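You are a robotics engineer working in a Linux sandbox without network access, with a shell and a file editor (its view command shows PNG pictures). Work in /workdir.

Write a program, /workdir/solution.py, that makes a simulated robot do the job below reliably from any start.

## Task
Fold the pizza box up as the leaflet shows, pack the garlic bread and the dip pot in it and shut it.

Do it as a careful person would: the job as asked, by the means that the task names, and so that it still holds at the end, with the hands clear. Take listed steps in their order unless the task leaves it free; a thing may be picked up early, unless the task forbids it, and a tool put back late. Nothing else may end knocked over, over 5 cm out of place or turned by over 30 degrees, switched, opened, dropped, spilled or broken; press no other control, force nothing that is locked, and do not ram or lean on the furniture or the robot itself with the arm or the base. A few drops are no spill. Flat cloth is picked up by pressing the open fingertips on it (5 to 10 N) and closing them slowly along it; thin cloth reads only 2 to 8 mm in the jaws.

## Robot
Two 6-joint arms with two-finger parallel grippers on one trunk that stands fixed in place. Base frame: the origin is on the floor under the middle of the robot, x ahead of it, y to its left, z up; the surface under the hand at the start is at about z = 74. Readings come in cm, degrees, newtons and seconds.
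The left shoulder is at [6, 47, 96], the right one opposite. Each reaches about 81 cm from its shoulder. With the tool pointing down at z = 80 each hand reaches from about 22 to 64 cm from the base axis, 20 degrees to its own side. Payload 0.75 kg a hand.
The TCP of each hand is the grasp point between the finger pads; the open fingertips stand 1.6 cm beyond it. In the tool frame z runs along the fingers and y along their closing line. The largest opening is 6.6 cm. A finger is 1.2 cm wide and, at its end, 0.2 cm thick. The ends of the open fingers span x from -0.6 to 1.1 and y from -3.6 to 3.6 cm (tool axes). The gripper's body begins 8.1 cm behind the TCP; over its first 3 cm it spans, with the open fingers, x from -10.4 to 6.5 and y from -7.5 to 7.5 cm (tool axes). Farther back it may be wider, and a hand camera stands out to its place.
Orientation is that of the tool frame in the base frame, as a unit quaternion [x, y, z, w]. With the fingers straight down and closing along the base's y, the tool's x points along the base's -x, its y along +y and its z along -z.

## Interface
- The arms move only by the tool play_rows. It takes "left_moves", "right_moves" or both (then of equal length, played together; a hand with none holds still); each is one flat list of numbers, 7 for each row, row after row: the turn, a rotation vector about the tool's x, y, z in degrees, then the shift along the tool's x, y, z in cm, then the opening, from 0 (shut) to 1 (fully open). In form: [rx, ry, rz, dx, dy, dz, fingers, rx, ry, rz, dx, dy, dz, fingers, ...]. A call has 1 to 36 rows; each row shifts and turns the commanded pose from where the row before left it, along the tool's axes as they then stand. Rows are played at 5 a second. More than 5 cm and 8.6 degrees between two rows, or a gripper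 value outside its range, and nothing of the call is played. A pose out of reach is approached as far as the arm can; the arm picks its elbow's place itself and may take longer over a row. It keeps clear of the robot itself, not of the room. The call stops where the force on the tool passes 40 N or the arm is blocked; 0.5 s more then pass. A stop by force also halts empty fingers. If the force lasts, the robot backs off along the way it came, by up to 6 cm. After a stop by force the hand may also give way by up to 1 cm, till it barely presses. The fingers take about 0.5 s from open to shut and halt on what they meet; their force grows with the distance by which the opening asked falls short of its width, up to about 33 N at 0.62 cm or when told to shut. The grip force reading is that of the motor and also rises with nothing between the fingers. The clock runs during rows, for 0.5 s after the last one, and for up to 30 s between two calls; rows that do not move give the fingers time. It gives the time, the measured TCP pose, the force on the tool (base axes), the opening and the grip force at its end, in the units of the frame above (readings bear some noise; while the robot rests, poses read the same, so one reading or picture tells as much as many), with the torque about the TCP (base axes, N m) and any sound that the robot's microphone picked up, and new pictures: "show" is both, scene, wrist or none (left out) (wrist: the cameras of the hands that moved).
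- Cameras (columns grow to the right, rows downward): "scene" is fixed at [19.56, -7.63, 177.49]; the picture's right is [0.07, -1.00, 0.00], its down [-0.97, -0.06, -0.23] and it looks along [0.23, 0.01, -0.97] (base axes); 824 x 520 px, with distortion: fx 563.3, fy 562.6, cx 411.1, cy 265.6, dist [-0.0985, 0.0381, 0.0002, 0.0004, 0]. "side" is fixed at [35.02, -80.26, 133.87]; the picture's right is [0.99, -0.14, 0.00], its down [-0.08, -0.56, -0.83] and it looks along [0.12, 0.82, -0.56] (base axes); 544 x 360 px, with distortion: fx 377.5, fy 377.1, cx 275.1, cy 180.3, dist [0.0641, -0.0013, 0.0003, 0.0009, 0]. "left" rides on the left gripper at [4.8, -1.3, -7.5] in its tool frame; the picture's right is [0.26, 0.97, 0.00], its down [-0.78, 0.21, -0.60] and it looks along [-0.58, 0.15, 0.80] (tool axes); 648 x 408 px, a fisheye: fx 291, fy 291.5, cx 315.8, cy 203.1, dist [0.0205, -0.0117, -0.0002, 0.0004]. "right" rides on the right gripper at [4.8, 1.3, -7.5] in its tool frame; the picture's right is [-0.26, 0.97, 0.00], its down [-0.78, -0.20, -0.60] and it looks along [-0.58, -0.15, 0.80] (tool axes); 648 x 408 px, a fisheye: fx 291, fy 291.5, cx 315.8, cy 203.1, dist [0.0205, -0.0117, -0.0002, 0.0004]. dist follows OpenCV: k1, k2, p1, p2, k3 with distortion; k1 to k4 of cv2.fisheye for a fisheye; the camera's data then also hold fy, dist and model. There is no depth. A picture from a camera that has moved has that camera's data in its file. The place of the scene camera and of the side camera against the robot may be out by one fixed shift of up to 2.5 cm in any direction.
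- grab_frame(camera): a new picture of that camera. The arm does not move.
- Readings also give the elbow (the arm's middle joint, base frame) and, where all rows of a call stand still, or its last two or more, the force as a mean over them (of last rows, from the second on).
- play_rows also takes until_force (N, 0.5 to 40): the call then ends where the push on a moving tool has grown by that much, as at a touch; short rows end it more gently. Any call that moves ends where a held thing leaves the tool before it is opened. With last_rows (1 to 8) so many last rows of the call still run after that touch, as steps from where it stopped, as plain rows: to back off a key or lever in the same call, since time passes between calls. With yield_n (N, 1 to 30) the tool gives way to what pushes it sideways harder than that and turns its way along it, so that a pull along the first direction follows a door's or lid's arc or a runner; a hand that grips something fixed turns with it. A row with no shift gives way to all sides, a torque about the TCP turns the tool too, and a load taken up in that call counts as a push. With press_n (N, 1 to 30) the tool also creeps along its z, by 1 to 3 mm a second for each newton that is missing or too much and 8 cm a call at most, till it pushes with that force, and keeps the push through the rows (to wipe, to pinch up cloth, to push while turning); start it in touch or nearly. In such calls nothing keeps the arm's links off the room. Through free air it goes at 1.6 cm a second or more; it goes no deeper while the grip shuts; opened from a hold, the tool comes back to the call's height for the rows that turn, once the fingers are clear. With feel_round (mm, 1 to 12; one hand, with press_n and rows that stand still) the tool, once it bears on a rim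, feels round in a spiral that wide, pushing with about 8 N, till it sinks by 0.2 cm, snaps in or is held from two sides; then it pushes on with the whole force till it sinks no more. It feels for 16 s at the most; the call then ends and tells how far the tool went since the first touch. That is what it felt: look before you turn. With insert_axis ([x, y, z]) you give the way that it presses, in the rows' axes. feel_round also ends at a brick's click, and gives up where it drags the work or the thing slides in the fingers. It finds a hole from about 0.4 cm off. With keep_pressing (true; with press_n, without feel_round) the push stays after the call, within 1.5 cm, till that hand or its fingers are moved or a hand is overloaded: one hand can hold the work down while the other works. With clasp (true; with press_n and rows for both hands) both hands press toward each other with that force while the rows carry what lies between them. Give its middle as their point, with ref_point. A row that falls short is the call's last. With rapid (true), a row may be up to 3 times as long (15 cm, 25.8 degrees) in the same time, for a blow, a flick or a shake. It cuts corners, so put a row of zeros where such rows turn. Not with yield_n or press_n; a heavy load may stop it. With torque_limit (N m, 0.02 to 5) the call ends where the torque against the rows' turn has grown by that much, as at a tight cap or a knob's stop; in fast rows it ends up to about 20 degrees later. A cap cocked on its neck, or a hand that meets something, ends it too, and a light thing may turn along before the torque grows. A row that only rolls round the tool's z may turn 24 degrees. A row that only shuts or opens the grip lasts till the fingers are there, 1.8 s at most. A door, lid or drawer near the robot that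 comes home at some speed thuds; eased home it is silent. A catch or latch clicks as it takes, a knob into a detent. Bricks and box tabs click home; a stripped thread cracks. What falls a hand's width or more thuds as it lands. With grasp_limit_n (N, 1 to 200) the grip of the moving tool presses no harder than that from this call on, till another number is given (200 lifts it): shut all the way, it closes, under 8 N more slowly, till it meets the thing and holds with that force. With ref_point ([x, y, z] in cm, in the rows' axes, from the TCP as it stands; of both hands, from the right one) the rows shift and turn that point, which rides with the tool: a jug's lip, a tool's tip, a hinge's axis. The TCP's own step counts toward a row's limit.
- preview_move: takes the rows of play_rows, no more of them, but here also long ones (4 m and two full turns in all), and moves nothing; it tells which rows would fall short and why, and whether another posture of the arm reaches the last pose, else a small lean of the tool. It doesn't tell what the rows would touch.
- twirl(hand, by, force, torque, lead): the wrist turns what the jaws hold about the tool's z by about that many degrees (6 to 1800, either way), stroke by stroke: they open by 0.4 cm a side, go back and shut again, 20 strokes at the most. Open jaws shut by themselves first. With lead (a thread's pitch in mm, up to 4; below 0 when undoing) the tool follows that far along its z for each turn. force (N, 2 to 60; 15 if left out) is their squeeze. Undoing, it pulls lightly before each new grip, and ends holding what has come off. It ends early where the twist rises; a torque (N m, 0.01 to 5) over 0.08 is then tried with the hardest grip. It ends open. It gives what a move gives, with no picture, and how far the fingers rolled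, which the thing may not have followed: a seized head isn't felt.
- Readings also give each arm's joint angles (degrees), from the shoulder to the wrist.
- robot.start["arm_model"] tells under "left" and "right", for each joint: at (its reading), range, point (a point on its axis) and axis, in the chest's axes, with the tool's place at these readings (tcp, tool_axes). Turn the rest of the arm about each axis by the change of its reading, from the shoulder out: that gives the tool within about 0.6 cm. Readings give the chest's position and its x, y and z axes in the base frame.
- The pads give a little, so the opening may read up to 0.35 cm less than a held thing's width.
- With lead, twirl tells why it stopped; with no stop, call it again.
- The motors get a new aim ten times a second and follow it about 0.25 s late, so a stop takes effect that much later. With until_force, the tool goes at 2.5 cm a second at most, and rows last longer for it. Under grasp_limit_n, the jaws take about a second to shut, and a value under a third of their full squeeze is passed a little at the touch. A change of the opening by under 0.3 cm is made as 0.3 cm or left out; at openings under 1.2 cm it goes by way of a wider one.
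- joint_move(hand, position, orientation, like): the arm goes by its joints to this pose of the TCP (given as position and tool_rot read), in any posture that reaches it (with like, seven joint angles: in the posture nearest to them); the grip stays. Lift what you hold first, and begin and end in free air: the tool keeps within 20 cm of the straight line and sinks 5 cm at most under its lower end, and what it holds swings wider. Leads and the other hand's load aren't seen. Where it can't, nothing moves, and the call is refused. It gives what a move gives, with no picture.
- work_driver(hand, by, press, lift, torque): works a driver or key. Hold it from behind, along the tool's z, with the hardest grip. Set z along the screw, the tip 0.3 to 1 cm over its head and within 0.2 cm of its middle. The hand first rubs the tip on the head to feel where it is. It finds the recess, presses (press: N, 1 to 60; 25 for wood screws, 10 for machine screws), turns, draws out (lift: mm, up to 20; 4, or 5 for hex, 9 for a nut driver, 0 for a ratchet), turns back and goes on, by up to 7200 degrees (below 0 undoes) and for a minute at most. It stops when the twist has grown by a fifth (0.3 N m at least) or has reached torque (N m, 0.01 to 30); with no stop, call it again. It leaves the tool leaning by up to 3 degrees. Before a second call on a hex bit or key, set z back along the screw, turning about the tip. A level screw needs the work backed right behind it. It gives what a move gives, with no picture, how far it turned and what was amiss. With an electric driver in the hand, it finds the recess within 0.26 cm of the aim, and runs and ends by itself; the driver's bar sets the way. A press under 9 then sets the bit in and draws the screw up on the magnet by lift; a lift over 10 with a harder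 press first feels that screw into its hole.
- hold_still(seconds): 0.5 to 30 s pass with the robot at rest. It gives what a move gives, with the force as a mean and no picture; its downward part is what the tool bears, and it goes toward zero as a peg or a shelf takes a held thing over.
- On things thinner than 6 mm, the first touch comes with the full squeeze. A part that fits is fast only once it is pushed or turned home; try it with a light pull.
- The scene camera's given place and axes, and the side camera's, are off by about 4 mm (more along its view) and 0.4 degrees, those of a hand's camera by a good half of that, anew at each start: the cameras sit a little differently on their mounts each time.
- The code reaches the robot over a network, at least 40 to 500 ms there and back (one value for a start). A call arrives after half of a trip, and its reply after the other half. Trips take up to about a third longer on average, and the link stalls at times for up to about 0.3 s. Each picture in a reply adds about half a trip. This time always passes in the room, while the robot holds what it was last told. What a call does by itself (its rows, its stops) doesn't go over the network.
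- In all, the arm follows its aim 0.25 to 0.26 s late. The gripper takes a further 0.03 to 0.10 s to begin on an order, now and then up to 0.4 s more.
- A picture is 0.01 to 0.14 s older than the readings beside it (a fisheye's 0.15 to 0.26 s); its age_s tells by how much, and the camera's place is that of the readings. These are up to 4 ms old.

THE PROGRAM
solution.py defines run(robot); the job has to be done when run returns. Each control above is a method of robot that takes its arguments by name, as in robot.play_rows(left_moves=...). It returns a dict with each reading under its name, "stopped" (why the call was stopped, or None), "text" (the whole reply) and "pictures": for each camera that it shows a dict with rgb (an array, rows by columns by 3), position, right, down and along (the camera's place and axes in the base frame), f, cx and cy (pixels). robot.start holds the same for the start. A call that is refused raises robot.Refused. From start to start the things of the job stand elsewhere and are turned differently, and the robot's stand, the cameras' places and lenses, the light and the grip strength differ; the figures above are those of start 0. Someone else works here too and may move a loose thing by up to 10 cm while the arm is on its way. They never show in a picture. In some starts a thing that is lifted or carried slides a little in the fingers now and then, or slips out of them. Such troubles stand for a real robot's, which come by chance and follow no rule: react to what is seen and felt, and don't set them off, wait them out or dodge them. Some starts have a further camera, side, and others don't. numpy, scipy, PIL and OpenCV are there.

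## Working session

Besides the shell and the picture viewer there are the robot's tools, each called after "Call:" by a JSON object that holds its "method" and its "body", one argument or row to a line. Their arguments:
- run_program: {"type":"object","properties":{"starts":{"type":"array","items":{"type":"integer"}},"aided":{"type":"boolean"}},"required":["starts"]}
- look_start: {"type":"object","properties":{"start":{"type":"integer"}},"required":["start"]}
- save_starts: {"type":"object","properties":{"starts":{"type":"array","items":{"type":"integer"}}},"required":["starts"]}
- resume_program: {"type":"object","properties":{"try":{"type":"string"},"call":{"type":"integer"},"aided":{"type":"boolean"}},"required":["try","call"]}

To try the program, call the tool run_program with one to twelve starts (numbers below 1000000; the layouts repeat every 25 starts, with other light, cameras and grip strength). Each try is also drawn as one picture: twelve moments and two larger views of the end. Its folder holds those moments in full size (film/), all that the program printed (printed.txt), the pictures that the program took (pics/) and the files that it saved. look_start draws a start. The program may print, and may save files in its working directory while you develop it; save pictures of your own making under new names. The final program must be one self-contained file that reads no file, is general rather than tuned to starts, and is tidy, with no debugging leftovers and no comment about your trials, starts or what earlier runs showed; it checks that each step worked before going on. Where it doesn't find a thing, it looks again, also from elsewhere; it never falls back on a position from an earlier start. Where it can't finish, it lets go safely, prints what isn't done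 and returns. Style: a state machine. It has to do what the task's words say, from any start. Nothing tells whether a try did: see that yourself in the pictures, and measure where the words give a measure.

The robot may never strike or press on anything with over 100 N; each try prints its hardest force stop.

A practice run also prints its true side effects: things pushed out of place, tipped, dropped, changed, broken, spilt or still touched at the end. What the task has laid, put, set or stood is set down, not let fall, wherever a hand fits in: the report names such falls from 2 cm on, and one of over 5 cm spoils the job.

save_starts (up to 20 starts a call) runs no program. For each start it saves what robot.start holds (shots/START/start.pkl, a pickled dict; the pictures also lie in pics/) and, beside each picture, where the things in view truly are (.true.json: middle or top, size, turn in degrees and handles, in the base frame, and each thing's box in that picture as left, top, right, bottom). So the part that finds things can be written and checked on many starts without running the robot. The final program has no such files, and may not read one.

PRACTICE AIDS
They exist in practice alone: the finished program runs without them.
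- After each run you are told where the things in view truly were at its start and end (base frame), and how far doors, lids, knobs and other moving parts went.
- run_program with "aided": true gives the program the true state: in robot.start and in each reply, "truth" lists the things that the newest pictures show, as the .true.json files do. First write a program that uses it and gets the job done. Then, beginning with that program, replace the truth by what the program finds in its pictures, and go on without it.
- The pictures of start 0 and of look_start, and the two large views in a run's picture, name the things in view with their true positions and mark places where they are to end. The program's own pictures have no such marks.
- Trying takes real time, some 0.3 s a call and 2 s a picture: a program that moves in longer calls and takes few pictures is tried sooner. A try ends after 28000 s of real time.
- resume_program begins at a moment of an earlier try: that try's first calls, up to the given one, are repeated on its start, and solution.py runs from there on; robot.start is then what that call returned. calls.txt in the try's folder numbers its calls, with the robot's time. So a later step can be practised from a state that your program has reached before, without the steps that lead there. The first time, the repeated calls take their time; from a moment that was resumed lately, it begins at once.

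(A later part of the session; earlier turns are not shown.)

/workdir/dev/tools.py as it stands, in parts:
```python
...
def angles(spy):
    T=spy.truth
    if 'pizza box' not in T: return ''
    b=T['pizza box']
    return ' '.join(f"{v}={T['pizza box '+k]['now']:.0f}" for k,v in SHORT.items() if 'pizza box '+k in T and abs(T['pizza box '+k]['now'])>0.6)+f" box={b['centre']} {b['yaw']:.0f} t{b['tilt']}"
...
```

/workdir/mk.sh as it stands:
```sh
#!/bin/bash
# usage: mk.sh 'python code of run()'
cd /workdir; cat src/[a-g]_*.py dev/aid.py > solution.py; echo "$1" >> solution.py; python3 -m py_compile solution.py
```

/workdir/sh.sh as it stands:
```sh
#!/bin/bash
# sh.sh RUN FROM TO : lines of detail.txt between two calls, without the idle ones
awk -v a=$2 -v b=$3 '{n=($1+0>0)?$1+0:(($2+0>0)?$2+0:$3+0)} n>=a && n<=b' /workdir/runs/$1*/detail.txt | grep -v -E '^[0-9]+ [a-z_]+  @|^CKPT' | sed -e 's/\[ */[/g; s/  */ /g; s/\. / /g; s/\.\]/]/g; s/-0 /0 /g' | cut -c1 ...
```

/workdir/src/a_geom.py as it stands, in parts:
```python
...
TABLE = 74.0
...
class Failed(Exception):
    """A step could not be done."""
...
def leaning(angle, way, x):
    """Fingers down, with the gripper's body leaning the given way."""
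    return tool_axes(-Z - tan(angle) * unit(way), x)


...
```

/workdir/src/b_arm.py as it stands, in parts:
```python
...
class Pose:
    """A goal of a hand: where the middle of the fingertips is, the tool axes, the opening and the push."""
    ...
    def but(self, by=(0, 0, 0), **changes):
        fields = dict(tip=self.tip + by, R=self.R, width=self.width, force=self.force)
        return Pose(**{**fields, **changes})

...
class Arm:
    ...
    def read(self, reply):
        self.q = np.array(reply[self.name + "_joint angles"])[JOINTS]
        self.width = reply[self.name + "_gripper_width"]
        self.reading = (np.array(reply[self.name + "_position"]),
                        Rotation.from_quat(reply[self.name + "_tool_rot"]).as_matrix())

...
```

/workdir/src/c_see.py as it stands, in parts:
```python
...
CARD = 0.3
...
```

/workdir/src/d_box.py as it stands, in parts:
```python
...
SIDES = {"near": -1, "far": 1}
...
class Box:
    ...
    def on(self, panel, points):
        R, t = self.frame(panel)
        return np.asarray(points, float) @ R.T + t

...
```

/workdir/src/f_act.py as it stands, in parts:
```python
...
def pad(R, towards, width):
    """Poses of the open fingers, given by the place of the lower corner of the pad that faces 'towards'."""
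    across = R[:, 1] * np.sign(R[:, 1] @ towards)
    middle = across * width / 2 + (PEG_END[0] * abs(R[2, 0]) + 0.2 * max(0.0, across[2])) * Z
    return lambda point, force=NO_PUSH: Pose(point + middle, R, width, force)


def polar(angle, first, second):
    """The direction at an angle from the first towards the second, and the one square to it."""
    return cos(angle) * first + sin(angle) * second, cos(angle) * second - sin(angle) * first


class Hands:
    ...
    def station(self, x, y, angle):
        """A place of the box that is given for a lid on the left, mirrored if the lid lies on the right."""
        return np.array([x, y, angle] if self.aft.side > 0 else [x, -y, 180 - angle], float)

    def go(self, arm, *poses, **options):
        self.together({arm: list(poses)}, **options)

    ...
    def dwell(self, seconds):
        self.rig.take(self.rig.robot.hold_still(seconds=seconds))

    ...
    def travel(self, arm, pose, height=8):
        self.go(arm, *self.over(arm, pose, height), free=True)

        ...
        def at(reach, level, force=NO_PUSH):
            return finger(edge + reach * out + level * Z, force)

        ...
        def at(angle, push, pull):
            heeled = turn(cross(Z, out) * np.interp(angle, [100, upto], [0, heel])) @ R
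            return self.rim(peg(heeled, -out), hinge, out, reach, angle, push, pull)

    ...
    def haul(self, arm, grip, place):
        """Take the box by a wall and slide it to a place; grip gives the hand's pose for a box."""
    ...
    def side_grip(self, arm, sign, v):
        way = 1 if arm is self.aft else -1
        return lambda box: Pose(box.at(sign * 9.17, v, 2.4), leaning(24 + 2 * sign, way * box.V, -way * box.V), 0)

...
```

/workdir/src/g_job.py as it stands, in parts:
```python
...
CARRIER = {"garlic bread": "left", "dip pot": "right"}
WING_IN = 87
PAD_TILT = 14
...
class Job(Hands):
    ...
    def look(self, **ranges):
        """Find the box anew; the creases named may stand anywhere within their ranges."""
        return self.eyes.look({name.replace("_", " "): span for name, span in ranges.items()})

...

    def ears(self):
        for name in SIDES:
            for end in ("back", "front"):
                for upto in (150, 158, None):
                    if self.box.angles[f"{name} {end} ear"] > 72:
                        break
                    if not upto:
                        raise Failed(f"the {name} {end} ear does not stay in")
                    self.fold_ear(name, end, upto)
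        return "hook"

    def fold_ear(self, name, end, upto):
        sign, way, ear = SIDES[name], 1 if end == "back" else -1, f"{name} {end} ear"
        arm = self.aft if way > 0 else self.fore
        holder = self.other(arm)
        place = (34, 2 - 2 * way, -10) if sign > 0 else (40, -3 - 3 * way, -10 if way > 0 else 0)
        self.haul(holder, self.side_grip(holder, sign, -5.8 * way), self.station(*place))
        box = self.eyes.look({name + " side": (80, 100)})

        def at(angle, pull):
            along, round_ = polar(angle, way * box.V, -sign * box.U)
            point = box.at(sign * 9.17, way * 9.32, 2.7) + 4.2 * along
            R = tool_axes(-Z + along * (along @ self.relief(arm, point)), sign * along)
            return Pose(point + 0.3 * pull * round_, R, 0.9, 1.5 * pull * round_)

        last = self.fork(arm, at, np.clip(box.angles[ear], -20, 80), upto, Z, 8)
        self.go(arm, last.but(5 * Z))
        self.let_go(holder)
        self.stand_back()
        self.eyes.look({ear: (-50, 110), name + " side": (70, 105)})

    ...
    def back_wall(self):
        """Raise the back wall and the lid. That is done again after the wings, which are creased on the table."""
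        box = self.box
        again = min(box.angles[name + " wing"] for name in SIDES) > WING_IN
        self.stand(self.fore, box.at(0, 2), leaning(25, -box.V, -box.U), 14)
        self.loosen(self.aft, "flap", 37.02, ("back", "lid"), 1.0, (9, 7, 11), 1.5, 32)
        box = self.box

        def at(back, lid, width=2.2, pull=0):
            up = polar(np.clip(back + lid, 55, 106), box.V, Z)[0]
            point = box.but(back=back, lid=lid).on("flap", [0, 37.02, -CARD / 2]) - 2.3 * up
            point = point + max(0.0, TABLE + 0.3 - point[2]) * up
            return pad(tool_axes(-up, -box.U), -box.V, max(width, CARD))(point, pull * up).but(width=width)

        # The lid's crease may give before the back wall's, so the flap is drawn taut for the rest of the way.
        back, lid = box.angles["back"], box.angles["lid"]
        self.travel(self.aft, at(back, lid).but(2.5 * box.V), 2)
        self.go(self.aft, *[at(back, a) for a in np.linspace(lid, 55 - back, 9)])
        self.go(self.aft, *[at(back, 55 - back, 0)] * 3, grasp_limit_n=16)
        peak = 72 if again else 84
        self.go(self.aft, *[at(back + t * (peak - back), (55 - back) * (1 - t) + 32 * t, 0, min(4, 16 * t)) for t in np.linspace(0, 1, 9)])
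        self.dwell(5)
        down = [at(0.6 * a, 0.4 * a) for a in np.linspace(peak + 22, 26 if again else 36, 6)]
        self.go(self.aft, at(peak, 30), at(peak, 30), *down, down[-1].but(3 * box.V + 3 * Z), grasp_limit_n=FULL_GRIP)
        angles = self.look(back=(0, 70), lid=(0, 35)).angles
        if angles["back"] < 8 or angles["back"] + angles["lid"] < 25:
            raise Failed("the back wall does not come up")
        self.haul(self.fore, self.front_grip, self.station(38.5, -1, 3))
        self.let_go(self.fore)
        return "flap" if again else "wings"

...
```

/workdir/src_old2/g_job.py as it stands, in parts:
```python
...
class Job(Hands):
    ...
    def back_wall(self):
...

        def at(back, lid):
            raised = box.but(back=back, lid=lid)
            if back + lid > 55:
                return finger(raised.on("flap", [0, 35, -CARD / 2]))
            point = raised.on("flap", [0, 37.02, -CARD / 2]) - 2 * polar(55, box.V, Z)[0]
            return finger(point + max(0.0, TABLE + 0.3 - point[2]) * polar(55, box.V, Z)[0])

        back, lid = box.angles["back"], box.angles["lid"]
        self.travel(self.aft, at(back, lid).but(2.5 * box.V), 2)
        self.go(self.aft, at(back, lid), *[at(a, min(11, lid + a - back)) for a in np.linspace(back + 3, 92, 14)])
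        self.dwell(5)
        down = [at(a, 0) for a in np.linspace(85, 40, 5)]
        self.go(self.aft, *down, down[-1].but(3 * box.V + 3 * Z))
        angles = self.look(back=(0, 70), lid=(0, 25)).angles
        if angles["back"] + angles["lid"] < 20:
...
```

```bash
cd /workdir; ./sh.sh 108_start5 313 345
```

```text
315 stand r[0.1 0.1 0 ] F21 d52p38 @34.6,3.9,0
318 meet l[-0.1 -0.2 0.2] F23 d29p30 w3.2 r[0.1 0 0 ] F18 d52p38 @34.6,3.9,0
319 meet l[0.3 0.2 0.2] F8 d29p30 w3.3 r[0.1 0 0 ] F19 d52p38 @34.6,3.9,0
320 pry l[0 -0.2 0 ] F15 d32p59 w3.2 r[0.1 0 0 ] F18 d52p38 lid=3 @34.6,3.9,0
322 back_wall l[0.1 0.2 -0.1] F12 d32p57 w2.1 back=11 lid=43 flap=2 @34.6,3.9,0
323 back_wall l[0 -0.1 0 ] F6 d32p57 w0.2 @34.6,3.9,0
 STOP 324 stopped in row 16 (left hand): the force on the tool passed its limit at 40 N (the readings are from after the
324 back_wall l[0 0 0] F29 d55p102 w0.2 top=82 inner=98 back=7 lid=84 flap=9 fbe=72 @35.1,-1.1,0
325 recover l[0.1 0.1 0.2] F10 d55p102 w2.7 back=4 lid=67 flap=1 @34.9,-8.3,-1
326 recover l[0.1 0.6 2.2] F33 d59p117 w2.7 r[0.3 0.5 1.5] F20 d51p42 lid=54 @35.3,-9.6,-1
327 stand_back lid=26 @35.4,-8.5,0
328 stand back=-2 @35.4,-8.5,0
329 stand r[0.2 -0.1 0 ] F7 d43p29 back=0 @35.4,-8.5,0
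332 back_wall l[0.4 0.3 1.5] F11 d37p47 w2.2 back=2 lid=54 @35.4,-8.5,0
333 back_wall l[0.3 0.1 1.4] F11 d36p47 w0.2 flap=-2 @35.4,-8.5,0
333 back_wall l[0.3 0.1 1.4] F11 d36p47 w0.2 @35.4,-8.5,0
334 recover l[0.3 0 0.8] F18 d36p46 w2.7 lid=53 flap=0 @35.4,-8.5,0
335 recover l[0.2 -0.2 0.8] F10 d37p56 w2.7 r[-0.2 -0.6 -1.6] F16 d42p35 back=0 lid=33 @35.1,-9.2,0
338 stand r[-0.1 -0.6 0 ] F26 d42p29 lid=32 @35.4,-8.8,0
341 back_wall l[0.3 0.2 0.1] F12 d37p46 w2.2 back=2 lid=53 @35.4,-8.8,0
342 back_wall l[0.2 0.1 0.2] F15 d37p46 w0.2 @35.4,-8.8,0
342 back_wall l[0.2 0.1 0.2] F15 d37p46 w0.2 @35.4,-8.8,0
343 recover l[0.2 0.1 0.2] F17 d37p46 w2.7 lid=50 @35.4,-8.8,0
344 recover l[0.1 -0.1 0.1] F10 d37p55 w2.7 r[-0.7 -1.2 -2.5] F15 d40p34 back=0 lid=33 @34.9,-10.5,0
```

```bash
cd /workdir && ./sh.sh 107_start6 190 234; echo; ./sh.sh 107_start5 172 214
```

```text
196 haul r[0.2 -0.2 -0.2] F4 d53p48 w0.2 @40.3,-0.1,0
197 haul fs=89 @34.5,0.0,-9
204 fork l[-0.2 -0.3 0.1] F26 d56p70 w0.9 fbe=145 @34.8,0.2,-12
206 fork l[0 -0.1 -0.1] F23 d49p48 w2.4 fbe=85 @34.5,0.0,-11
207 fold_ear l[0 -0.1 -0.1] F9 d49p55 w2.4 @34.5,0.0,-11
208 let_go r[0.2 0.1 0.2] F9 d46p38 w3.0 @34.5,0.0,-11
214 haul fbe=84 @34.5,0.0,-11
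215 haul l[-0.2 0.1 -0.2] F8 d52p51 w0.2 fbe=64 @34.4,0.2,-11
223 fork r[-0.2 0.2 0.2] F23 d53p59 w0.8 fs=88 ffe=143 fbe=57 @34.4,3.7,-8
225 fork r[0.1 0 0.1] F22 d50p54 w2.5 ffe=84 fbe=59 @34.3,3.8,-9
226 fold_ear r[0.3 0 0.2] F8 d50p61 w2.5 @34.3,3.8,-9
227 let_go l[0 -0.1 0 ] F9 d50p54 w3.0 fbe=69 @34.3,3.8,-9
234 haul l[-0.2 0.2 -0.5] F6 d51p48 w0.2 fs=89 @34.1,3.8,-9

177 haul r[0 0 -0.2] F8 d53p48 w0.2 fs=90 @40.1,-0.3,0
185 fork l[-0.4 -0.5 0.1] F25 d56p70 w0.8 fbe=148 @34.5,-0.0,-12
187 fork l[-0.1 -0.1 0 ] F23 d49p47 w2.5 fbe=87 @34.4,-0.1,-11
188 fold_ear l[-0.1 -0.3 0 ] F10 d49p54 w2.5 @34.4,-0.1,-11
189 let_go r[0.2 0.1 0.3] F8 d46p38 w3.0 @34.4,-0.1,-11
195 haul fbe=82 @34.4,-0.1,-11
196 haul l[-0.3 0.1 -0.5] F9 d52p51 w0.2 fbe=65 @34.2,0.1,-12
197 haul fs=88 @33.8,4.1,-11
204 fork r[-0.4 0.4 0.5] F22 d53p58 w0.8 fs=87 ffe=144 fbe=58 @34.2,3.9,-8
206 fork r[0 -0.1 0.1] F21 d50p55 w2.5 ffe=84 @34.2,4.0,-9
207 fold_ear r[0.1 0.1 0.2] F8 d50p61 w2.5 @34.2,4.0,-9
208 let_go l[0.1 -0.1 0 ] F10 d50p53 w3.0 fbe=70 @34.2,4.0,-9
```

```bash
cd /workdir && python3 - <<'E'
p='src/g_job.py'; s=open(p).read()
old=s[s.index('        def at(back, lid, width=2.2, pull=0):'):s.index('        angles = self.look(back=(0, 70), lid=(0, 35)).angles')]
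new='''        def at(back, lid):
            raised = box.but(back=back, lid=lid)
            if back + lid > 55:
                return finger(raised.on("flap", [0, 35, -CARD / 2]))
            point = raised.on("flap", [0, 37.02, -CARD / 2]) - 2 * polar(55, box.V, Z)[0]
            return finger(point + max(0.0, TABLE + 0.3 - point[2]) * polar(55, box.V, Z)[0])

        back, lid = box.angles["back"], box.angles["lid"]
        self.travel(self.aft, at(back, lid).but(2.5 * box.V), 2)
        self.go(self.aft, at(back, lid), *[at(a, min(11, lid + a - back)) for a in np.linspace(back + 3, 77 if again else 92, 14)])
        self.dwell(5)
        down = [at(a, 0) for a in (np.linspace(70, 28, 5) if again else np.linspace(85, 40, 5))]
        self.go(self.aft, *down, down[-1].but(3 * box.V + 3 * Z))
'''
s=s.replace(old,new)
s=s.replace('''(9, 7, 11), 1.5, 32)
        box = self.box
''','''(9, 7, 11), 1.5, 32)
        box = self.box
        finger = pad(leaning(35, box.V, -box.U), -box.V, 2.0)
''')
old=s[s.index('    def ears(self):'):s.index('    def fold_ear(')]
new='''    def ears(self):
        for name in SIDES:
            for end, first in (("back", 156), ("front", 150)):
                for upto in (first, first + 7, first + 12, None):
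                    if self.box.angles[f"{name} {end} ear"] > EAR_IN[end]:
                        break
                    if not upto:
                        raise Failed(f"the {name} {end} ear does not stay in")
                    self.fold_ear(name, end, upto)
        return "ears" if self.ears_out() else "hook"

    def ears_out(self):
        """An ear that stands out blocks the wall that is to come up behind it."""
        return any(self.box.angles[f"{name} {end} ear"] <= EAR_IN[end] for name in SIDES for end in EAR_IN)

'''
s=s.replace(old,new).replace('WING_IN = 87','EAR_IN = {"back": 80, "front": 76}\nWING_IN = 87').replace('side_grip(holder, sign, -5.8 * way)','side_grip(holder, sign, -5.0 * way)')
open(p,'w').write(s)
p='src/f_act.py'; s=open(p).read()
s=s.replace('Pose(box.at(sign * 9.17, v, 2.4), leaning(24 + 2 * sign,','Pose(box.at(sign * 9.17, v, 2.8), leaning(27 + 2 * sign,')
open(p,'w').write(s)
E
./mk.sh 'def run(robot):
 fresh(robot).run()'; python3 dry.py 5 v 2>&1 | grep -E "fold_ear|hook" | head -30
```

```text
   travel:84<haul:197<fold_ear:116 r d26-35 p12-27 r-67..145 dq9 gap34.5 xmin19 zmin78
   haul:198<fold_ear:116<h:38 r d34-34 p12-12 r129..129 dq0 gap34.6 xmin19 zmin78
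   haul:199<fold_ear:116<h:38 r d34-36 p12-18 r115..129 dq4 gap34.4 xmin19 zmin78
   fork:220<h:38<fold_ear:125 l d46-51 p36-59 r-24..156 dq8 gap0.6 xmin25 zmin79
   fork:224<h:38<fold_ear:125 l d48-51 p36-54 r-18..57 dq9 gap3.0 xmin25 zmin79
   fold_ear:126<h:38<ears:104 l d51-51 p57-60 r56..57 dq3 gap5.7 xmin35 zmin84
   let_go:212<fold_ear:127<h:38 r d36-37 p18-27 r115..130 dq9 gap4.8 xmin21 zmin78
   stand_back:100<fold_ear:128<h:38 l d24-51 p34-63 r-82..56 dq16 gap7.3 xmin99 zmin87 r d26-37 p26-30 r-67..133 dq7 gap9.6 xmin99 zmin86
   travel:84<haul:197<fold_ear:116 l d24-47 p30-42 r-82..115 dq10 gap20.8 xmin25 zmin78
   haul:198<fold_ear:116<h:38 l d46-46 p36-36 r110..110 dq0 gap21.1 xmin25 zmin78
   haul:199<fold_ear:116<h:38 l d41-46 p26-36 r110..113 dq4 gap22.1 xmin23 zmin78
   fork:220<h:38<fold_ear:125 r d41-48 p45-54 r-3..165 dq6 gap1.0 xmin23 zmin79
   fork:224<h:38<fold_ear:125 r d47-48 p48-54 r2..60 dq7 gap2.8 xmin27 zmin79
   fold_ear:126<h:38<ears:104 r d47-48 p57-60 r60..60 dq3 gap6.2 xmin33 zmin84
   let_go:212<fold_ear:127<h:38 l d41-41 p26-34 r113..122 dq5 gap5.2 xmin23 zmin78
   stand_back:100<fold_ear:128<h:38 l d24-42 p30-36 r-82..124 dq8 gap9.6 xmin99 zmin86 r d26-48 p27-65 r-67..60 dq10 gap7.3 xmin99 zmin88
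   travel:84<haul:197<fold_ear:116 r d26-53 p27-53 r-67..110 dq8 gap34.2 xmin37 zmin78
   haul:198<fold_ear:116<h:38 r d53-53 p48-48 r106..106 dq0 gap35.9 xmin41 zmin78
   haul:199<fold_ear:116<h:38 r d45-53 p30-48 r106..110 dq7 gap34.5 xmin33 zmin78
   fork:220<h:38<fold_ear:125 l d48-56 p44-69 r-81..100 dq7 gap2.7 xmin33 zmin79
   fork:224<h:38<fold_ear:125 l d49-56 p48-68 r39..97 dq8 gap2.9 xmin33 zmin79
   fold_ear:126<h:38<ears:104 l d49-49 p51-55 r38..38 dq3 gap6.9 xmin38 zmin84
   let_go:212<fold_ear:127<h:38 r d45-46 p30-36 r110..119 dq4 gap6.0 xmin33 zmin78
   stand_back:100<fold_ear:128<h:38 l d24-50 p34-58 r-82..37 dq17 gap12.1 xmin99 zmin87 r d26-46 p27-39 r-67..121 dq7 gap12.1 xmin99 zmin86
   travel:84<haul:197<fold_ear:116 l d24-52 p32-53 r-82..103 dq10 gap26.7 xmin35 zmin78
   haul:198<fold_ear:116<h:38 l d52-52 p48-48 r98..98 dq0 gap28.2 xmin37 zmin78
   haul:199<fold_ear:116<h:38 l d49-52 p46-48 r92..98 dq2 gap29.0 xmin37 zmin78
   fork:220<h:38<fold_ear:125 r d48-54 p48-65 r-60..112 dq6 gap3.3 xmin30 zmin79
   fork:224<h:38<fold_ear:125 r d50-54 p54-64 r58..109 dq6 gap3.6 xmin30 zmin79
   fold_ear:126<h:38<ears:104 r d50-50 p58-61 r57..58 dq3 gap7.0 xmin35 zmin84
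```

```bash
cd /workdir && python3 - <<'E'
p='src/g_job.py'; s=open(p).read()
s=s.replace('''        self.haul(holder, self.side_grip(holder, sign, -5.0 * way), self.station(*place))''','''        crowded = self.box.angles[f"{name} {'front' if way > 0 else 'back'} ear"] > 30
        self.haul(holder, self.side_grip(holder, sign, -way * (5.2 if crowded else 5.8)), self.station(*place))''')
open(p,'w').write(s)
p='src/f_act.py'; s=open(p).read()
s=s.replace('leaning(27 + 2 * sign,','leaning(25 + 3 * sign,')
open(p,'w').write(s)
E
./mk.sh 'def run(robot):
 fresh(robot).run()'; python3 dry.py 5 v 2>&1 | grep -E "fork:220|haul:19[89]" | head -12
```

```text
   haul:198<fold_ear:117<h:38 r d35-35 p15-15 r140..140 dq0 gap34.9 xmin19 zmin79
   haul:199<fold_ear:117<h:38 r d35-36 p15-20 r124..140 dq5 gap34.7 xmin19 zmin79
   fork:220<h:38<fold_ear:126 l d46-51 p36-59 r-24..156 dq8 gap0.8 xmin25 zmin79
   haul:198<fold_ear:117<h:38 l d47-47 p38-38 r116..116 dq0 gap20.8 xmin25 zmin79
   haul:199<fold_ear:117<h:38 l d42-47 p29-38 r116..121 dq4 gap21.8 xmin23 zmin79
   fork:220<h:38<fold_ear:126 r d41-48 p45-54 r-3..165 dq6 gap0.8 xmin23 zmin79
   haul:198<fold_ear:117<h:38 r d53-53 p48-48 r107..107 dq0 gap36.4 xmin41 zmin78
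   haul:199<fold_ear:117<h:38 r d45-53 p30-48 r107..111 dq7 gap35.0 xmin33 zmin78
   fork:220<h:38<fold_ear:126 l d48-56 p44-69 r-81..100 dq7 gap3.3 xmin33 zmin79
   haul:198<fold_ear:117<h:38 l d52-52 p48-48 r100..100 dq0 gap28.1 xmin37 zmin78
   haul:199<fold_ear:117<h:38 l d49-52 p46-48 r93..100 dq2 gap28.9 xmin37 zmin78
   fork:220<h:38<fold_ear:126 r d48-54 p48-65 r-60..112 dq6 gap3.3 xmin30 zmin79
```

Call:
{"method": "run_program", "body": {
  "starts": [7,9,10],
  "aided": true
}}

```text
start 7: the program ran to its end; ended at 935 s after 629 calls; force stops 1, the hardest at 40 N; side effects: none; picture: runs/109_start7/film.png
truly, at the start (base frame, cm): pizza box middle [50.1, -0.7, 74.1], turned -10.0 degrees; garlic bread middle [36.9, 37.7, 75.2], turned -162.0 degrees; pizza box inside top [50.2, -0.6, 74.3], turned -10.0 degrees; dip pot middle [56.1, -30.3, 75.1], turned -161.0 degrees; pizza box left back ear middle [40.9, 13.2, 74.1], turned to 0.0 degrees (shut 90.0, open 0.0); pizza box left front ear middle [36.5, -10.7, 74.1], turned to -0.0 degrees (shut 90.0, open 0.0); pizza box left lid wing middle [44.0, 24.8, 74.1], turned to 0.0 degrees (shut 90.0, open 0.0); pizza box inner wall middle [46.9, -18.1, 74.1], turned to 0.0 degrees (shut 90.0, open 0.0); pizza box wall top middle [47.4, -15.4, 74.1], turned to -0.0 degrees (shut 90.0, open 0.0); pizza box front wall middle [47.9, -12.7, 74.1], turned to -0.0 degrees (shut 90.0, open 0.0); pizza box back wall middle [52.3, 11.2, 74.1], turned to -0.0 degrees (shut 90.0, open 0.0); pizza box lid middle [54.4, 22.6, 74.1], turned to 0.0 degrees (shut 90.0, open 0.0); pizza box left side middle [38.7, 1.4, 74.1], turned to 0.0 degrees (shut 90.0, open 0.0); pizza box right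 front ear middle [59.3, -14.9, 74.1], turned to -0.0 degrees (shut 90.0, open 0.0); pizza box lid flap middle [56.4, 33.6, 74.1], turned to 0.0 degrees (shut 90.0, open 0.0); pizza box right lid wing middle [64.9, 21.0, 74.1], turned to 0.0 degrees (shut 90.0, open 0.0)
truly, at the end (base frame, cm): pizza box inside top [37.9, 0.8, 74.3], turned 3.0 degrees; pizza box wall top middle [38.3, -8.7, 79.0], turned to 91.0 degrees (shut 90.0, open 0.0); pizza box front wall middle [38.3, -9.0, 76.6], turned to 89.4 degrees (shut 90.0, open 0.0); pizza box inner wall middle [38.3, -8.3, 76.6], turned to 88.2 degrees (shut 90.0, open 0.0); pizza box lid flap middle [38.3, -7.9, 76.4], turned to 85.7 degrees (shut 90.0, open 0.0); pizza box back wall middle [37.4, 10.4, 76.6], turned to 88.0 degrees (shut 90.0, open 0.0); pizza box left side middle [28.7, 0.2, 76.6], turned to 89.6 degrees (shut 90.0, open 0.0); pizza box left lid wing middle [29.5, 0.6, 76.8], turned to 100.6 degrees (shut 90.0, open 0.0); pizza box lid middle [37.8, 1.3, 78.7], turned to 94.1 degrees (shut 90.0, open 0.0); pizza box right side middle [47.0, 1.1, 76.6], turned to 89.6 degrees (shut 90.0, open 0.0)
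truly, parts that move: pizza box left back ear turns from 90 (shut) to 0 (open) degrees: 0 at the start, -32.2 to 148 on the way, 89.4 at the end; pizza box left front ear turns from 90 (shut) to 0 (open) degrees: -0 at the start, -35.6 to 145.8 on the way, 89.6 at the end; pizza box left lid wing turns from 90 (shut) to 0 (open) degrees: 0 at the start, 0 to 172 on the way, 100.6 at the end; pizza box inner wall turns from 90 (shut) to 0 (open) degrees: 0 at the start, -0.2 to 107.3 on the way, 88.2 at the end; pizza box wall top turns from 90 (shut) to 0 (open) degrees: -0 at the start, -0.6 to 118.7 on the way, 91 at the end; pizza box front wall turns from 90 (shut) to 0 (open) degrees: -0 at the start, -0.3 to 90.6 on the way, 89.4 at the end; pizza box back wall turns from 90 (shut) to 0 (open) degrees: -0 at the start, -0.7 to 90.5 on the way, 88 at the end; pizza box lid turns from 90 (shut) to 0 (open) degrees: 0 at the start, -0.1 to 94.1 on the way, 94.1 at the end
position 46 42,-6,-17 39,-8,-18 | 
sides 63 p0 p0 p0 p1 p13 S p0 p0 | ns=8 fs=90 ffe=-34 fbe=-34
sides: the robot stopped
sides 175 S | ns=87 nfe=-17 nbe=-8
ears 197 F F F F | nfe=86 nbe=87 ffe=84 fbe=83
hook 273 p0 p8 S | front=10 top=69
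front_wall 331  | front=90 top=82 inner=98 ffe=90
back_wall 379 p4 | back=28 lid=6
wings 406 F F | back=0 nw=49 fw=47
crease_wings 453 S S | top=90 inner=89 nw=102 fw=102
back_wall 497  | back=20
flap 516 F | back=14 flap=56
pack 533  | 
shut 571  | back=88 lid=94 flap=86 fbe=90

start 9: the program ran to its end; ended at 941 s after 550 calls; force stops 0; side effects: none; picture: runs/109_start9/film.png
truly, at the start (base frame, cm): pizza box middle [42.1, -0.1, 74.1], turned 7.0 degrees; garlic bread middle [64.8, 45.7, 75.2], turned 167.0 degrees; pizza box inside top [42.1, 0.0, 74.3], turned 7.0 degrees; dip pot middle [50.8, -39.4, 75.1], turned 18.0 degrees; pizza box back wall middle [40.6, 11.9, 74.1], turned to -0.0 degrees (shut 90.0, open 0.0); pizza box lid middle [39.2, 23.4, 74.1], turned to 0.0 degrees (shut 90.0, open 0.0); pizza box left back ear middle [29.1, 10.4, 74.1], turned to 0.0 degrees (shut 90.0, open 0.0); pizza box left lid wing middle [28.6, 22.4, 74.1], turned to 0.0 degrees (shut 90.0, open 0.0); pizza box right back ear middle [52.1, 13.3, 74.1], turned to 0.0 degrees (shut 90.0, open 0.0); pizza box right lid wing middle [49.7, 25.0, 74.1], turned to 0.0 degrees (shut 90.0, open 0.0); pizza box lid flap middle [37.8, 34.5, 74.1], turned to 0.0 degrees (shut 90.0, open 0.0); pizza box left front ear middle [32.1, -13.7, 74.1], turned to -0.0 degrees (shut 90.0, open 0.0); pizza box left side middle [30.6, -1.6, 74.1], turned to 0.0 degrees (shut 90.0, open 0.0); pizza box front wall middle [43.6, -12.2, 74.1], turned to -0.0 degrees (shut 90.0, open 0.0); pizza box wall top middle [44.0, -14.9, 74.1], turned to -0.0 degrees (shut 90.0, open 0.0); pizza box right side middle [53.7, 1.3, 74.1], turned to 0.0 degrees (shut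 90.0, open 0.0)
truly, at the end (base frame, cm): pizza box inside top [38.0, -0.7, 74.3], turned 2.0 degrees; pizza box wall top middle [38.3, -10.2, 79.0], turned to 91.2 degrees (shut 90.0, open 0.0); pizza box front wall middle [38.3, -10.5, 76.6], turned to 89.4 degrees (shut 90.0, open 0.0); pizza box inner wall middle [38.3, -9.8, 76.6], turned to 88.0 degrees (shut 90.0, open 0.0); pizza box back wall middle [37.7, 8.9, 76.6], turned to 87.6 degrees (shut 90.0, open 0.0); pizza box left side middle [28.9, -1.2, 76.6], turned to 89.6 degrees (shut 90.0, open 0.0); pizza box left lid wing middle [29.7, -0.7, 76.8], turned to 101.1 degrees (shut 90.0, open 0.0); pizza box lid middle [38.0, -0.2, 78.7], turned to 94.4 degrees (shut 90.0, open 0.0); pizza box right side middle [47.2, -0.6, 76.6], turned to 90.1 degrees (shut 90.0, open 0.0)
truly, parts that move: pizza box back wall turns from 90 (shut) to 0 (open) degrees: -0 at the start, -0.9 to 90.5 on the way, 87.6 at the end; pizza box lid turns from 90 (shut) to 0 (open) degrees: 0 at the start, -0.2 to 94.5 on the way, 94.4 at the end; pizza box left back ear turns from 90 (shut) to 0 (open) degrees: 0 at the start, -27.2 to 150.6 on the way, 89.4 at the end; pizza box left lid wing turns from 90 (shut) to 0 (open) degrees: 0 at the start, 0 to 172 on the way, 101.1 at the end; pizza box right back ear turns from 90 (shut) to 0 (open) degrees: 0 at the start, -70.8 to 152.7 on the way, 89.4 at the end; pizza box right lid wing turns from 90 (shut) to 0 (open) degrees: 0 at the start, 0 to 172 on the way, 101.5 at the end; pizza box lid flap turns from 90 (shut) to 0 (open) degrees: 0 at the start, 0 to 105.7 on the way, 85.3 at the end; pizza box left front ear turns from 90 (shut) to 0 (open) degrees: -0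 at the start, -29.3 to 144.9 on the way, 89.6 at the end
position 49 41,-7,-13 40,-8,-17 | 
sides 66 p9 S p0 p0 p0 S | ns=86 nfe=-13 nbe=-6 fs=92 ffe=-37 fbe=-37
ears 148 F F F F | nfe=85 nbe=88 ffe=84 fbe=90
hook 224 p4 p8 S | front=10 top=69
front_wall 282  | front=90 top=83 inner=96 ffe=90
back_wall 326 p4 | back=28 lid=7
wings 353 F F | back=0 nw=49 fw=44
crease_wings 398 S S | top=90 inner=89 nw=102 fw=102
back_wall 442  | back=20
flap 461 F | back=15 flap=57
pack 476  | 
shut 513  | back=88 lid=94 flap=85

start 10: the program ran to its end; ended at 1338 s after 912 calls; force stops 1, the hardest at 40 N; side effects: none; picture: runs/109_start10/film.png
truly, at the start (base frame, cm): pizza box middle [45.2, -4.9, 74.1], turned 16.0 degrees; garlic bread middle [56.1, 48.4, 75.2], turned -78.0 degrees; pizza box inside top [45.2, -4.8, 74.3], turned 16.0 degrees; dip pot middle [67.2, -26.5, 75.1], turned -53.0 degrees; pizza box left lid wing middle [28.4, 15.3, 74.1], turned to 0.0 degrees (shut 90.0, open 0.0); pizza box lid middle [38.7, 17.9, 74.1], turned to 0.0 degrees (shut 90.0, open 0.0); pizza box left back ear middle [30.8, 3.5, 74.1], turned to 0.0 degrees (shut 90.0, open 0.0); pizza box back wall middle [41.9, 6.7, 74.1], turned to -0.0 degrees (shut 90.0, open 0.0); pizza box lid flap middle [35.7, 28.6, 74.1], turned to 0.0 degrees (shut 90.0, open 0.0); pizza box right lid wing middle [48.9, 21.1, 74.1], turned to 0.0 degrees (shut 90.0, open 0.0); pizza box right back ear middle [53.1, 9.8, 74.1], turned to 0.0 degrees (shut 90.0, open 0.0); pizza box left side middle [34.0, -8.1, 74.1], turned to 0.0 degrees (shut 90.0, open 0.0); pizza box right side middle [56.4, -1.8, 74.1], turned to 0.0 degrees (shut 90.0, open 0.0)
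truly, at the end (base frame, cm): pizza box middle [34.3, 3.0, 74.2], turned -4.0 degrees; garlic bread middle [57.4, 48.8, 75.2], turned 0.0 degrees; pizza box inside top [34.4, 3.2, 74.3], turned -4.0 degrees; dip pot middle [56.7, -49.3, 75.1], turned -60.0 degrees; pizza box lid middle [36.1, 26.6, 74.2], turned to 0.0 degrees (shut 90.0, open 0.0); pizza box left lid wing middle [25.6, 27.8, 74.2], turned to 0.1 degrees (shut 90.0, open 0.0); pizza box lid flap middle [37.0, 37.8, 74.2], turned to -0.0 degrees (shut 90.0, open 0.0); pizza box wall top middle [33.6, -6.3, 79.1], turned to 81.4 degrees (shut 90.0, open 0.0); pizza box front wall middle [33.6, -6.7, 76.6], turned to 89.5 degrees (shut 90.0, open 0.0); pizza box inner wall middle [33.7, -6.0, 76.7], turned to 97.6 degrees (shut 90.0, open 0.0); pizza box right lid wing middle [46.7, 26.2, 74.2], turned to 0.1 degrees (shut 90.0, open 0.0); pizza box left back ear middle [28.7, 12.9, 76.6], turned to 87.1 degrees (shut 90.0, open 0.0); pizza box back wall middle [35.3, 15.1, 74.1], turned to -0.0 degrees (shut 90.0, open 0.0); pizza box right back ear middle [41.4, 11.9, 76.6], turned to 87.7 degrees (shut 90.0, open 0.0); pizza box left side middle [25.2, 3.7, 76.6], turned to 89.7 degrees (shut 90.0, open 0.0); pizza box right side middle [43.4, 2.3, 76.6], turned to 90.9 degrees (shut 90.0, open 0.0)
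truly, parts that move: pizza box left lid wing turns from 90 (shut) to 0 (open) degrees: 0 at the start, 0 to 0.1 on the way, 0.1 at the end; pizza box lid turns from 90 (shut) to 0 (open) degrees: 0 at the start, -0.2 to 0.3 on the way, 0 at the end; pizza box left back ear turns from 90 (shut) to 0 (open) degrees: 0 at the start, -24.8 to 148.9 on the way, 87.1 at the end; pizza box back wall turns from 90 (shut) to 0 (open) degrees: -0 at the start, -1.1 to 1.4 on the way, -0 at the end; pizza box lid flap turns from 90 (shut) to 0 (open) degrees: 0 at the start, -0.1 to 1 on the way, -0 at the end; pizza box right lid wing turns from 90 (shut) to 0 (open) degrees: 0 at the start, 0 to 0.1 on the way, 0.1 at the end; pizza box right back ear turns from 90 (shut) to 0 (open) degrees: 0 at the start, -58.9 to 152.1 on the way, 87.7 at the end; pizza box left side turns from 90 (shut) to 0 (open) degrees: 0 at the start, 0 to 145.9 on the way, 89.7 at the end
make_room: the robot stopped
position 65 42,-7,-7 40,-8,-15 40,-8,-16 | 
sides 88 p0 p1 p1 p1 p1 p1 p1 p1 p2 p2 p3 p4 p3 p3 p3 p4 39,-7,-18 p3 p3 p3 p5 p11 S 39,-7,-19 p0 p0 p0 p0 S S | ns=85 nfe=-12 nbe=-8 fs=89 ffe=-27 fbe=-27
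ears 456 F F F F | nfe=83 nbe=88 ffe=84 fbe=88
hook 532 p0 p0 p0 p0 p0 p0 p0 p0 | 
hook: an end of the blank does not come off the table
hook 618 p0 p1 p1 p0 p2 p6 S | front=9 top=69
front_wall 710  | front=90 top=81 inner=98 nfe=90 ffe=90
back_wall 747 p0 p0 p0 p0 p0 p0 p0 p0 | 
back_wall: an end of the blank does not come off the table
back_wall 825  | 
back_wall: the robot stopped
back_wall 834 p0 p1 p1 p1 p0 p0 p0 p0 | 
back_wall: an end of the blank does not come off the table
```

```bash
cd /workdir; grep -n cal runs/109_start10/detail.txt;  grep -n cal runs/109_start9/detail.txt; grep -n cal runs/109_start7/detail.txt; ./sh.sh 109_start10 30 64; ./sh.sh 109_start10 88 125;  ./sh.sh 109_start10 540 575; ./sh.sh 109_start10 747 775
```

```text
2:cal 0.9304235090751944 [0.  0.2] [-1.  -0.3 -0.1  1.7  2.   2.6] [-0.  -0.2  0.1  0.5 -0.4 -3.3]
2:cal 0.9292035398230089 [ 0.1 -0.2] [-0.8 -0.3  0.1  2.2  0.9  2. ] [ 0.8 -0.1  0.3 -2.9 -0.5 -2.3]
2:cal 0.9200645942672587 [0.1 0. ] [-0.1 -0.2  0.2  0.8  0.5  0.6] [-0.8 -0.3  0.5  1.5 -0.3 -2.9]
30 carry l[-0.1 0.2 0.1] F9 d51p56 w4.6 @45.2,-4.7,16
31 carry l[0.1 0.2 0.1] F9 d52p65 w5.8 @45.2,-4.7,16
40 carry r[0 0.2 0.2] F10 d54p28 @45.2,-4.7,16
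41 carry r[0 0.3 0.1] F19 d54p28 w4.8 @45.2,-4.7,16
42 carry r[0 0.3 0 ] F18 d54p29 w4.8 @45.2,-4.7,16
 STOP 43 stopped in row 8 (right hand): the held thing left the tool; the commanded pose is now the measured one
44 recover r[0.5 -0.3 1.1] F17 d45p21 w4.4 @45.2,-4.7,16
45 recover l[-0.1 0 0 ] F10 d37p87 r[0.3 -0.2 1 ] F15 d42p25 w4.4 @45.2,-4.7,16
59 carry r[0.3 0 0.2] F5 d53p39 @45.2,-4.7,16
60 carry r[0.3 -0.1 0 ] F5 d53p39 w4.7 @45.2,-4.7,16
61 carry r[0.3 -0.1 0 ] F4 d53p39 w4.7 @45.2,-4.7,16
63 carry r[0 -0.2 0.1] F7 d44p25 w4.7 @45.2,-4.7,16
64 carry r[-0.1 0 -0.1] F9 d44p35 w5.9 @45.2,-4.7,16
94 stand l[0.4 0 0.2] F12 d53p25 @40.0,-8.3,-16
101 meet r[0.4 -0.3 0.1] F12 d54p45 l[0 0 -0.1] F21 d53p25 @40.0,-8.3,-16
102 meet r[0.5 -0.1 0.3] F24 d53p44 l[0 0 -0.1] F22 d53p25 @40.0,-8.3,-16
103 pry r[0.1 -0.2 0.4] F22 d54p49 l[0 0 -0.1] F21 d53p25 @40.0,-8.3,-16
109 meet r[0.3 0.1 0.1] F13 d54p44 l[0 0.1 -0.1] F21 d53p25 @40.0,-8.3,-16
110 meet r[0.5 0.2 0.4] F26 d53p44 l[0 0.1 -0.1] F22 d53p25 @40.0,-8.3,-16
111 pry r[0.2 -0.3 0.1] F22 d54p49 l[0 0.1 -0.1] F22 d53p25 @40.0,-8.3,-16
117 meet r[0.4 0.1 0.2] F10 d54p45 l[0 0 -0] F22 d53p25 @40.0,-8.3,-16
118 meet r[0.4 0.3 0.4] F25 d53p44 l[0 0 -0] F21 d53p25 @40.0,-8.3,-16
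119 pry r[0.3 -0.2 0.2] F21 d54p49 l[0 0 -0] F22 d53p25 @40.0,-8.3,-16
125 meet r[0.3 0.2 0.2] F12 d54p44 l[0 0 -0] F22 d53p25 @40.0,-8.3,-16
542 stand l[0 0.3 0 ] F23 d46p30 @35.9,2.6,-1
549 meet r[0.2 -0.2 0.1] F12 d39p32 w3.2 l[0 0.1 -0.1] F22 d46p30 @35.9,2.6,-1
550 meet r[0.3 -0.7 0 ] F22 d40p32 w3.2 l[0 0.1 -0.1] F22 d46p30 @35.9,2.6,-1
551 pry r[0.2 0 0.1] F16 d39p41 w3.2 l[0 0 0] F23 d46p30 @35.9,2.6,-1
557 meet r[0.2 -0.4 0.1] F17 d39p32 w3.2 l[0 0 -0.1] F23 d46p30 @35.9,2.6,-1
558 meet r[0.4 -0.7 0 ] F15 d40p32 w3.2 l[0 0 -0.1] F24 d46p30 @35.9,2.6,-1
559 pry r[0.2 0.2 0.2] F16 d39p41 w3.2 l[0 0 0] F24 d46p30 @35.9,2.6,-1
565 meet r[0.3 -0.3 0.1] F15 d39p32 w3.2 l[0 0 0] F22 d46p30 @35.9,2.6,-1
566 meet r[0.3 -0.4 0.1] F14 d40p32 w3.2 l[0 0 0] F23 d46p30 @35.9,2.6,-1
567 pry r[0.2 0.1 0.3] F15 d39p41 w3.2 l[0 0 0] F23 d46p30 @35.9,2.6,-1
573 meet r[0.4 -0.3 0.2] F18 d39p31 w3.2 l[0 0 0] F21 d46p30 @35.9,2.6,-1
574 meet r[0.4 -0.5 0 ] F13 d40p32 w3.2 l[0 0 0] F23 d46p30 @35.9,2.6,-1
575 pry r[0.3 0.1 0.2] F15 d39p41 w3.2 l[-0.1 0.1 0 ] F22 d46p31 @35.9,2.6,-1
749 stand r[0.1 0.2 0.1] F23 d53p39 @35.4,4.0,-1
756 meet l[0.8 -0.5 0.7] F6 d30p28 w3.2 r[0.1 0 0 ] F21 d53p39 @35.4,4.0,-1
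757 meet l[1.5 -0.5 1 ] F8 d31p29 w3.2 r[0.1 0 0 ] F21 d53p39 @35.4,4.0,-1
758 pry l[0.2 -0.6 0.6] F14 d34p57 w3.2 r[0 -0.1 -0.1] F21 d53p39 @35.4,4.0,-1
764 meet l[0.5 -0.6 0.3] F11 d30p28 w3.2 r[0 -0.1 -0.1] F20 d53p39 @35.4,4.0,-1
765 meet l[1.4 -0.6 0.9] F7 d31p28 w3.2 r[0 0 -0] F21 d53p39 @35.4,4.0,-1
766 pry l[0.2 -0.5 0.6] F15 d33p57 w3.2 r[0 0 -0] F21 d53p39 @35.4,4.0,-1
772 meet l[0.2 -0.5 0.2] F13 d30p29 w3.2 r[0 0 -0] F19 d53p39 @35.4,4.0,-1
773 meet l[1.3 -0.4 0.8] F5 d31p28 w3.2 r[0 0 -0] F21 d53p39 @35.4,4.0,-1
774 pry l[0.2 -0.6 0.6] F12 d34p57 w3.2 r[0 -0.1 0 ] F20 d53p40 @35.4,4.0,-1
```

```bash
cd /workdir && grep STOP runs/109_start10/detail.txt | cut -c1-100; ./mk.sh 'def run(robot):
 global PICS; PICS=False
 j=load(robot,"109_start10","back_wall")
 def err():
  for a in j.rig.arms.values(): print(a.name, np.round(a.now().tip-a.goal.tip,2), "trim", np.round(a.trim,2).tolist(), "cmd-read",np.round(a.command[0]-a.reading[0],2))
 err()
 box=j.box; R=leaning(14,box.V,-box.U); P=Pose(box.at(0,37,2),R,3.2)
 j.travel(j.aft,P); err()
 j.go(j.aft,P.but(-Z),free=False); err()
 j.go(j.aft,P.but(-Z-box.V),free=False); err()
 j.rig.jump(j.aft,P.but(4*Z)); j.aft.trim*=0; err()
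 j.travel(j.aft,P); err()
 j.go(j.aft,P.but(-Z),free=False); err()
 j.go(j.aft,P.but(-Z-box.V),free=False); err()
'
```

```text
   STOP 43 stopped in row 8 (right hand): the held thing left the tool; the commanded pose is now th
   STOP 734 stopped in row 6 (right hand): the held thing left the tool; the commanded pose is now t
   STOP 827 stopped in row 3 (right hand): the force on the tool passed its limit at 40 N (the readi
```

Call:
{"method": "resume_program", "body": {
  "try": "runs/109_start10",
  "call": 747,
  "aided": true
}}

```text
start 10: the program ran to its end; ended at 1113 s after 7 calls; force stops 0; side effects: none; picture: runs/110_start10/film.png
truly, at the start (base frame, cm): pizza box middle [45.2, -4.9, 74.1], turned 16.0 degrees; garlic bread middle [56.1, 48.4, 75.2], turned -78.0 degrees; pizza box inside top [45.2, -4.8, 74.3], turned 16.0 degrees; dip pot middle [67.2, -26.5, 75.1], turned -53.0 degrees; pizza box left lid wing middle [28.4, 15.3, 74.1], turned to 0.0 degrees (shut 90.0, open 0.0); pizza box lid middle [38.7, 17.9, 74.1], turned to 0.0 degrees (shut 90.0, open 0.0); pizza box left back ear middle [30.8, 3.5, 74.1], turned to 0.0 degrees (shut 90.0, open 0.0); pizza box back wall middle [41.9, 6.7, 74.1], turned to -0.0 degrees (shut 90.0, open 0.0); pizza box lid flap middle [35.7, 28.6, 74.1], turned to 0.0 degrees (shut 90.0, open 0.0); pizza box right lid wing middle [48.9, 21.1, 74.1], turned to 0.0 degrees (shut 90.0, open 0.0); pizza box right back ear middle [53.1, 9.8, 74.1], turned to 0.0 degrees (shut 90.0, open 0.0); pizza box left side middle [34.0, -8.1, 74.1], turned to 0.0 degrees (shut 90.0, open 0.0); pizza box right side middle [56.4, -1.8, 74.1], turned to 0.0 degrees (shut 90.0, open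 0.0)
truly, at the end (base frame, cm): pizza box middle [35.1, 3.3, 74.1], turned -1.0 degrees; garlic bread middle [57.4, 48.8, 75.2], turned 0.0 degrees; pizza box inside top [35.1, 3.4, 74.3], turned -1.0 degrees; dip pot middle [56.7, -49.3, 75.1], turned -60.0 degrees; pizza box lid flap middle [35.7, 38.1, 74.2], turned to 0.1 degrees (shut 90.0, open 0.0); pizza box lid middle [35.5, 27.0, 74.1], turned to -0.0 degrees (shut 90.0, open 0.0); pizza box right lid wing middle [46.2, 27.1, 74.2], turned to 0.1 degrees (shut 90.0, open 0.0); pizza box left lid wing middle [24.9, 27.5, 74.2], turned to 0.1 degrees (shut 90.0, open 0.0); pizza box wall top middle [34.9, -6.1, 79.1], turned to 81.3 degrees (shut 90.0, open 0.0); pizza box front wall middle [34.9, -6.4, 76.6], turned to 89.5 degrees (shut 90.0, open 0.0); pizza box left front ear middle [28.7, -6.0, 76.6], turned to 89.6 degrees (shut 90.0, open 0.0); pizza box inner wall middle [34.9, -5.7, 76.7], turned to 97.8 degrees (shut 90.0, open 0.0); pizza box back wall middle [35.3, 15.4, 74.1], turned to 0.0 degrees (shut 90.0, open 0.0); pizza box right back ear middle [41.6, 12.6, 76.6], turned to 87.8 degrees (shut 90.0, open 0.0); pizza box left back ear middle [28.9, 12.8, 76.6], turned to 87.2 degrees (shut 90.0, open 0.0); pizza box left side middle [25.9, 3.4, 76.6], turned to 89.7 degrees (shut 90.0, open 0.0)
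truly, parts that move: pizza box left lid wing turns from 90 (shut) to 0 (open) degrees: 0 at the start, 0 to 0.1 on the way, 0.1 at the end; pizza box lid turns from 90 (shut) to 0 (open) degrees: 0 at the start, -0.2 to 0.3 on the way, -0 at the end; pizza box left back ear turns from 90 (shut) to 0 (open) degrees: 0 at the start, -24.8 to 148.9 on the way, 87.2 at the end; pizza box back wall turns from 90 (shut) to 0 (open) degrees: -0 at the start, -1.1 to 1.4 on the way, 0 at the end; pizza box lid flap turns from 90 (shut) to 0 (open) degrees: 0 at the start, 0 to 0.1 on the way, 0.1 at the end; pizza box right lid wing turns from 90 (shut) to 0 (open) degrees: 0 at the start, 0 to 0.1 on the way, 0.1 at the end; pizza box right back ear turns from 90 (shut) to 0 (open) degrees: 0 at the start, -58.9 to 152.1 on the way, 87.8 at the end; pizza box left side turns from 90 (shut) to 0 (open) degrees: 0 at the start, 0 to 145.9 on the way, 89.7 at the end
left [ 0.6 -0.7  1.5] trim [[-0.07, -0.63, -0.86, 1.05, -0.36, -0.35], [0.12, -1.37, -0.09, 1.47, -0.07, -0.02]] cmd-read [-0.1  0.2  0.1]
right [-0.1  0.2 -0.4] trim [[0.02, 1.07, 0.27, 1.01, 0.04, 0.19], [0.19, 1.8, -0.01, -0.26, 0.24, -0.64]] cmd-read [ 0.1 -0.1  0.2]
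left [ 1.1 -0.6  1.2] trim [[-0.07, -0.44, -0.86, 1.05, -0.25, -0.35], [0.12, -0.73, -0.09, 1.47, -0.03, -0.02]] cmd-read [-0.4  0.3 -0.5]
right [-0.1  0.1 -0.4] trim [[0.02, 1.07, 0.27, 1.01, 0.04, 0.19], [0.19, 1.8, -0.01, -0.26, 0.24, -0.64]] cmd-read [ 0.2 -0.1  0.2]
left [ 0.9 -0.6  0.8] trim [[-0.07, -0.44, -0.86, 1.05, -0.25, -0.35], [0.12, -0.73, -0.09, 1.47, -0.03, -0.02]] cmd-read [-0.3  0.3 -0.3]
right [-0.1  0.1 -0.3] trim [[0.02, 1.07, 0.27, 1.01, 0.04, 0.19], [0.19, 1.8, -0.01, -0.26, 0.24, -0.64]] cmd-read [ 0.2 -0.   0.2]
left [ 1.4 -0.6  1. ] trim [[-0.07, -0.44, -0.86, 1.05, -0.25, -0.35], [0.12, -0.73, -0.09, 1.47, -0.03, -0.02]] cmd-read [ 0.4  0.2 -0.1]
right [-0.1  0.1 -0.4] trim [[0.02, 1.07, 0.27, 1.01, 0.04, 0.19], [0.19, 1.8, -0.01, -0.26, 0.24, -0.64]] cmd-read [ 0.2 -0.   0.2]
left [0. 0. 0.] trim [[-0.0, -0.0, -0.0, 0.0, -0.0, -0.0], [0.0, -0.0, -0.0, 0.0, -0.0, -0.0]] cmd-read [0.4 0.1 1.1]
right [-0.1  0.1 -0.4] trim [[0.02, 1.07, 0.27, 1.01, 0.04, 0.19], [0.19, 1.8, -0.01, -0.26, 0.24, -0.64]] cmd-read [ 0.2 -0.   0.2]
left [-0.1 -0.   0.1] trim [[-0.0, 0.08, -0.04, 0.05, 0.04, -0.29], [0.0, 0.26, -0.13, 0.15, 0.01, -0.09]] cmd-read [-0.   0.1 -0.2]
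right [-0.1  0.1 -0.4] trim [[0.02, 1.07, 0.27, 1.01, 0.04, 0.19], [0.19, 1.8, -0.01, -0.26, 0.24, -0.64]] cmd-read [ 0.2 -0.   0.2]
left [-0.3 -0.1 -0.2] trim [[-0.0, 0.08, -0.04, 0.05, 0.04, -0.29], [0.0, 0.26, -0.13, 0.15, 0.01, -0.09]] cmd-read [0.3 0.1 0. ]
right [-0.1  0.1 -0.4] trim [[0.02, 1.07, 0.27, 1.01, 0.04, 0.19], [0.19, 1.8, -0.01, -0.26, 0.24, -0.64]] cmd-read [ 0.2 -0.   0.2]
left [-0.2 -0.  -0.2] trim [[-0.0, 0.08, -0.04, 0.05, 0.04, -0.29], [0.0, 0.26, -0.13, 0.15, 0.01, -0.09]] cmd-read [ 0.7 -0.1  0.3]
right [-0.1  0.1 -0.3] trim [[0.02, 1.07, 0.27, 1.01, 0.04, 0.19], [0.19, 1.8, -0.01, -0.26, 0.24, -0.64]] cmd-read [ 0.2 -0.   0.2]
```

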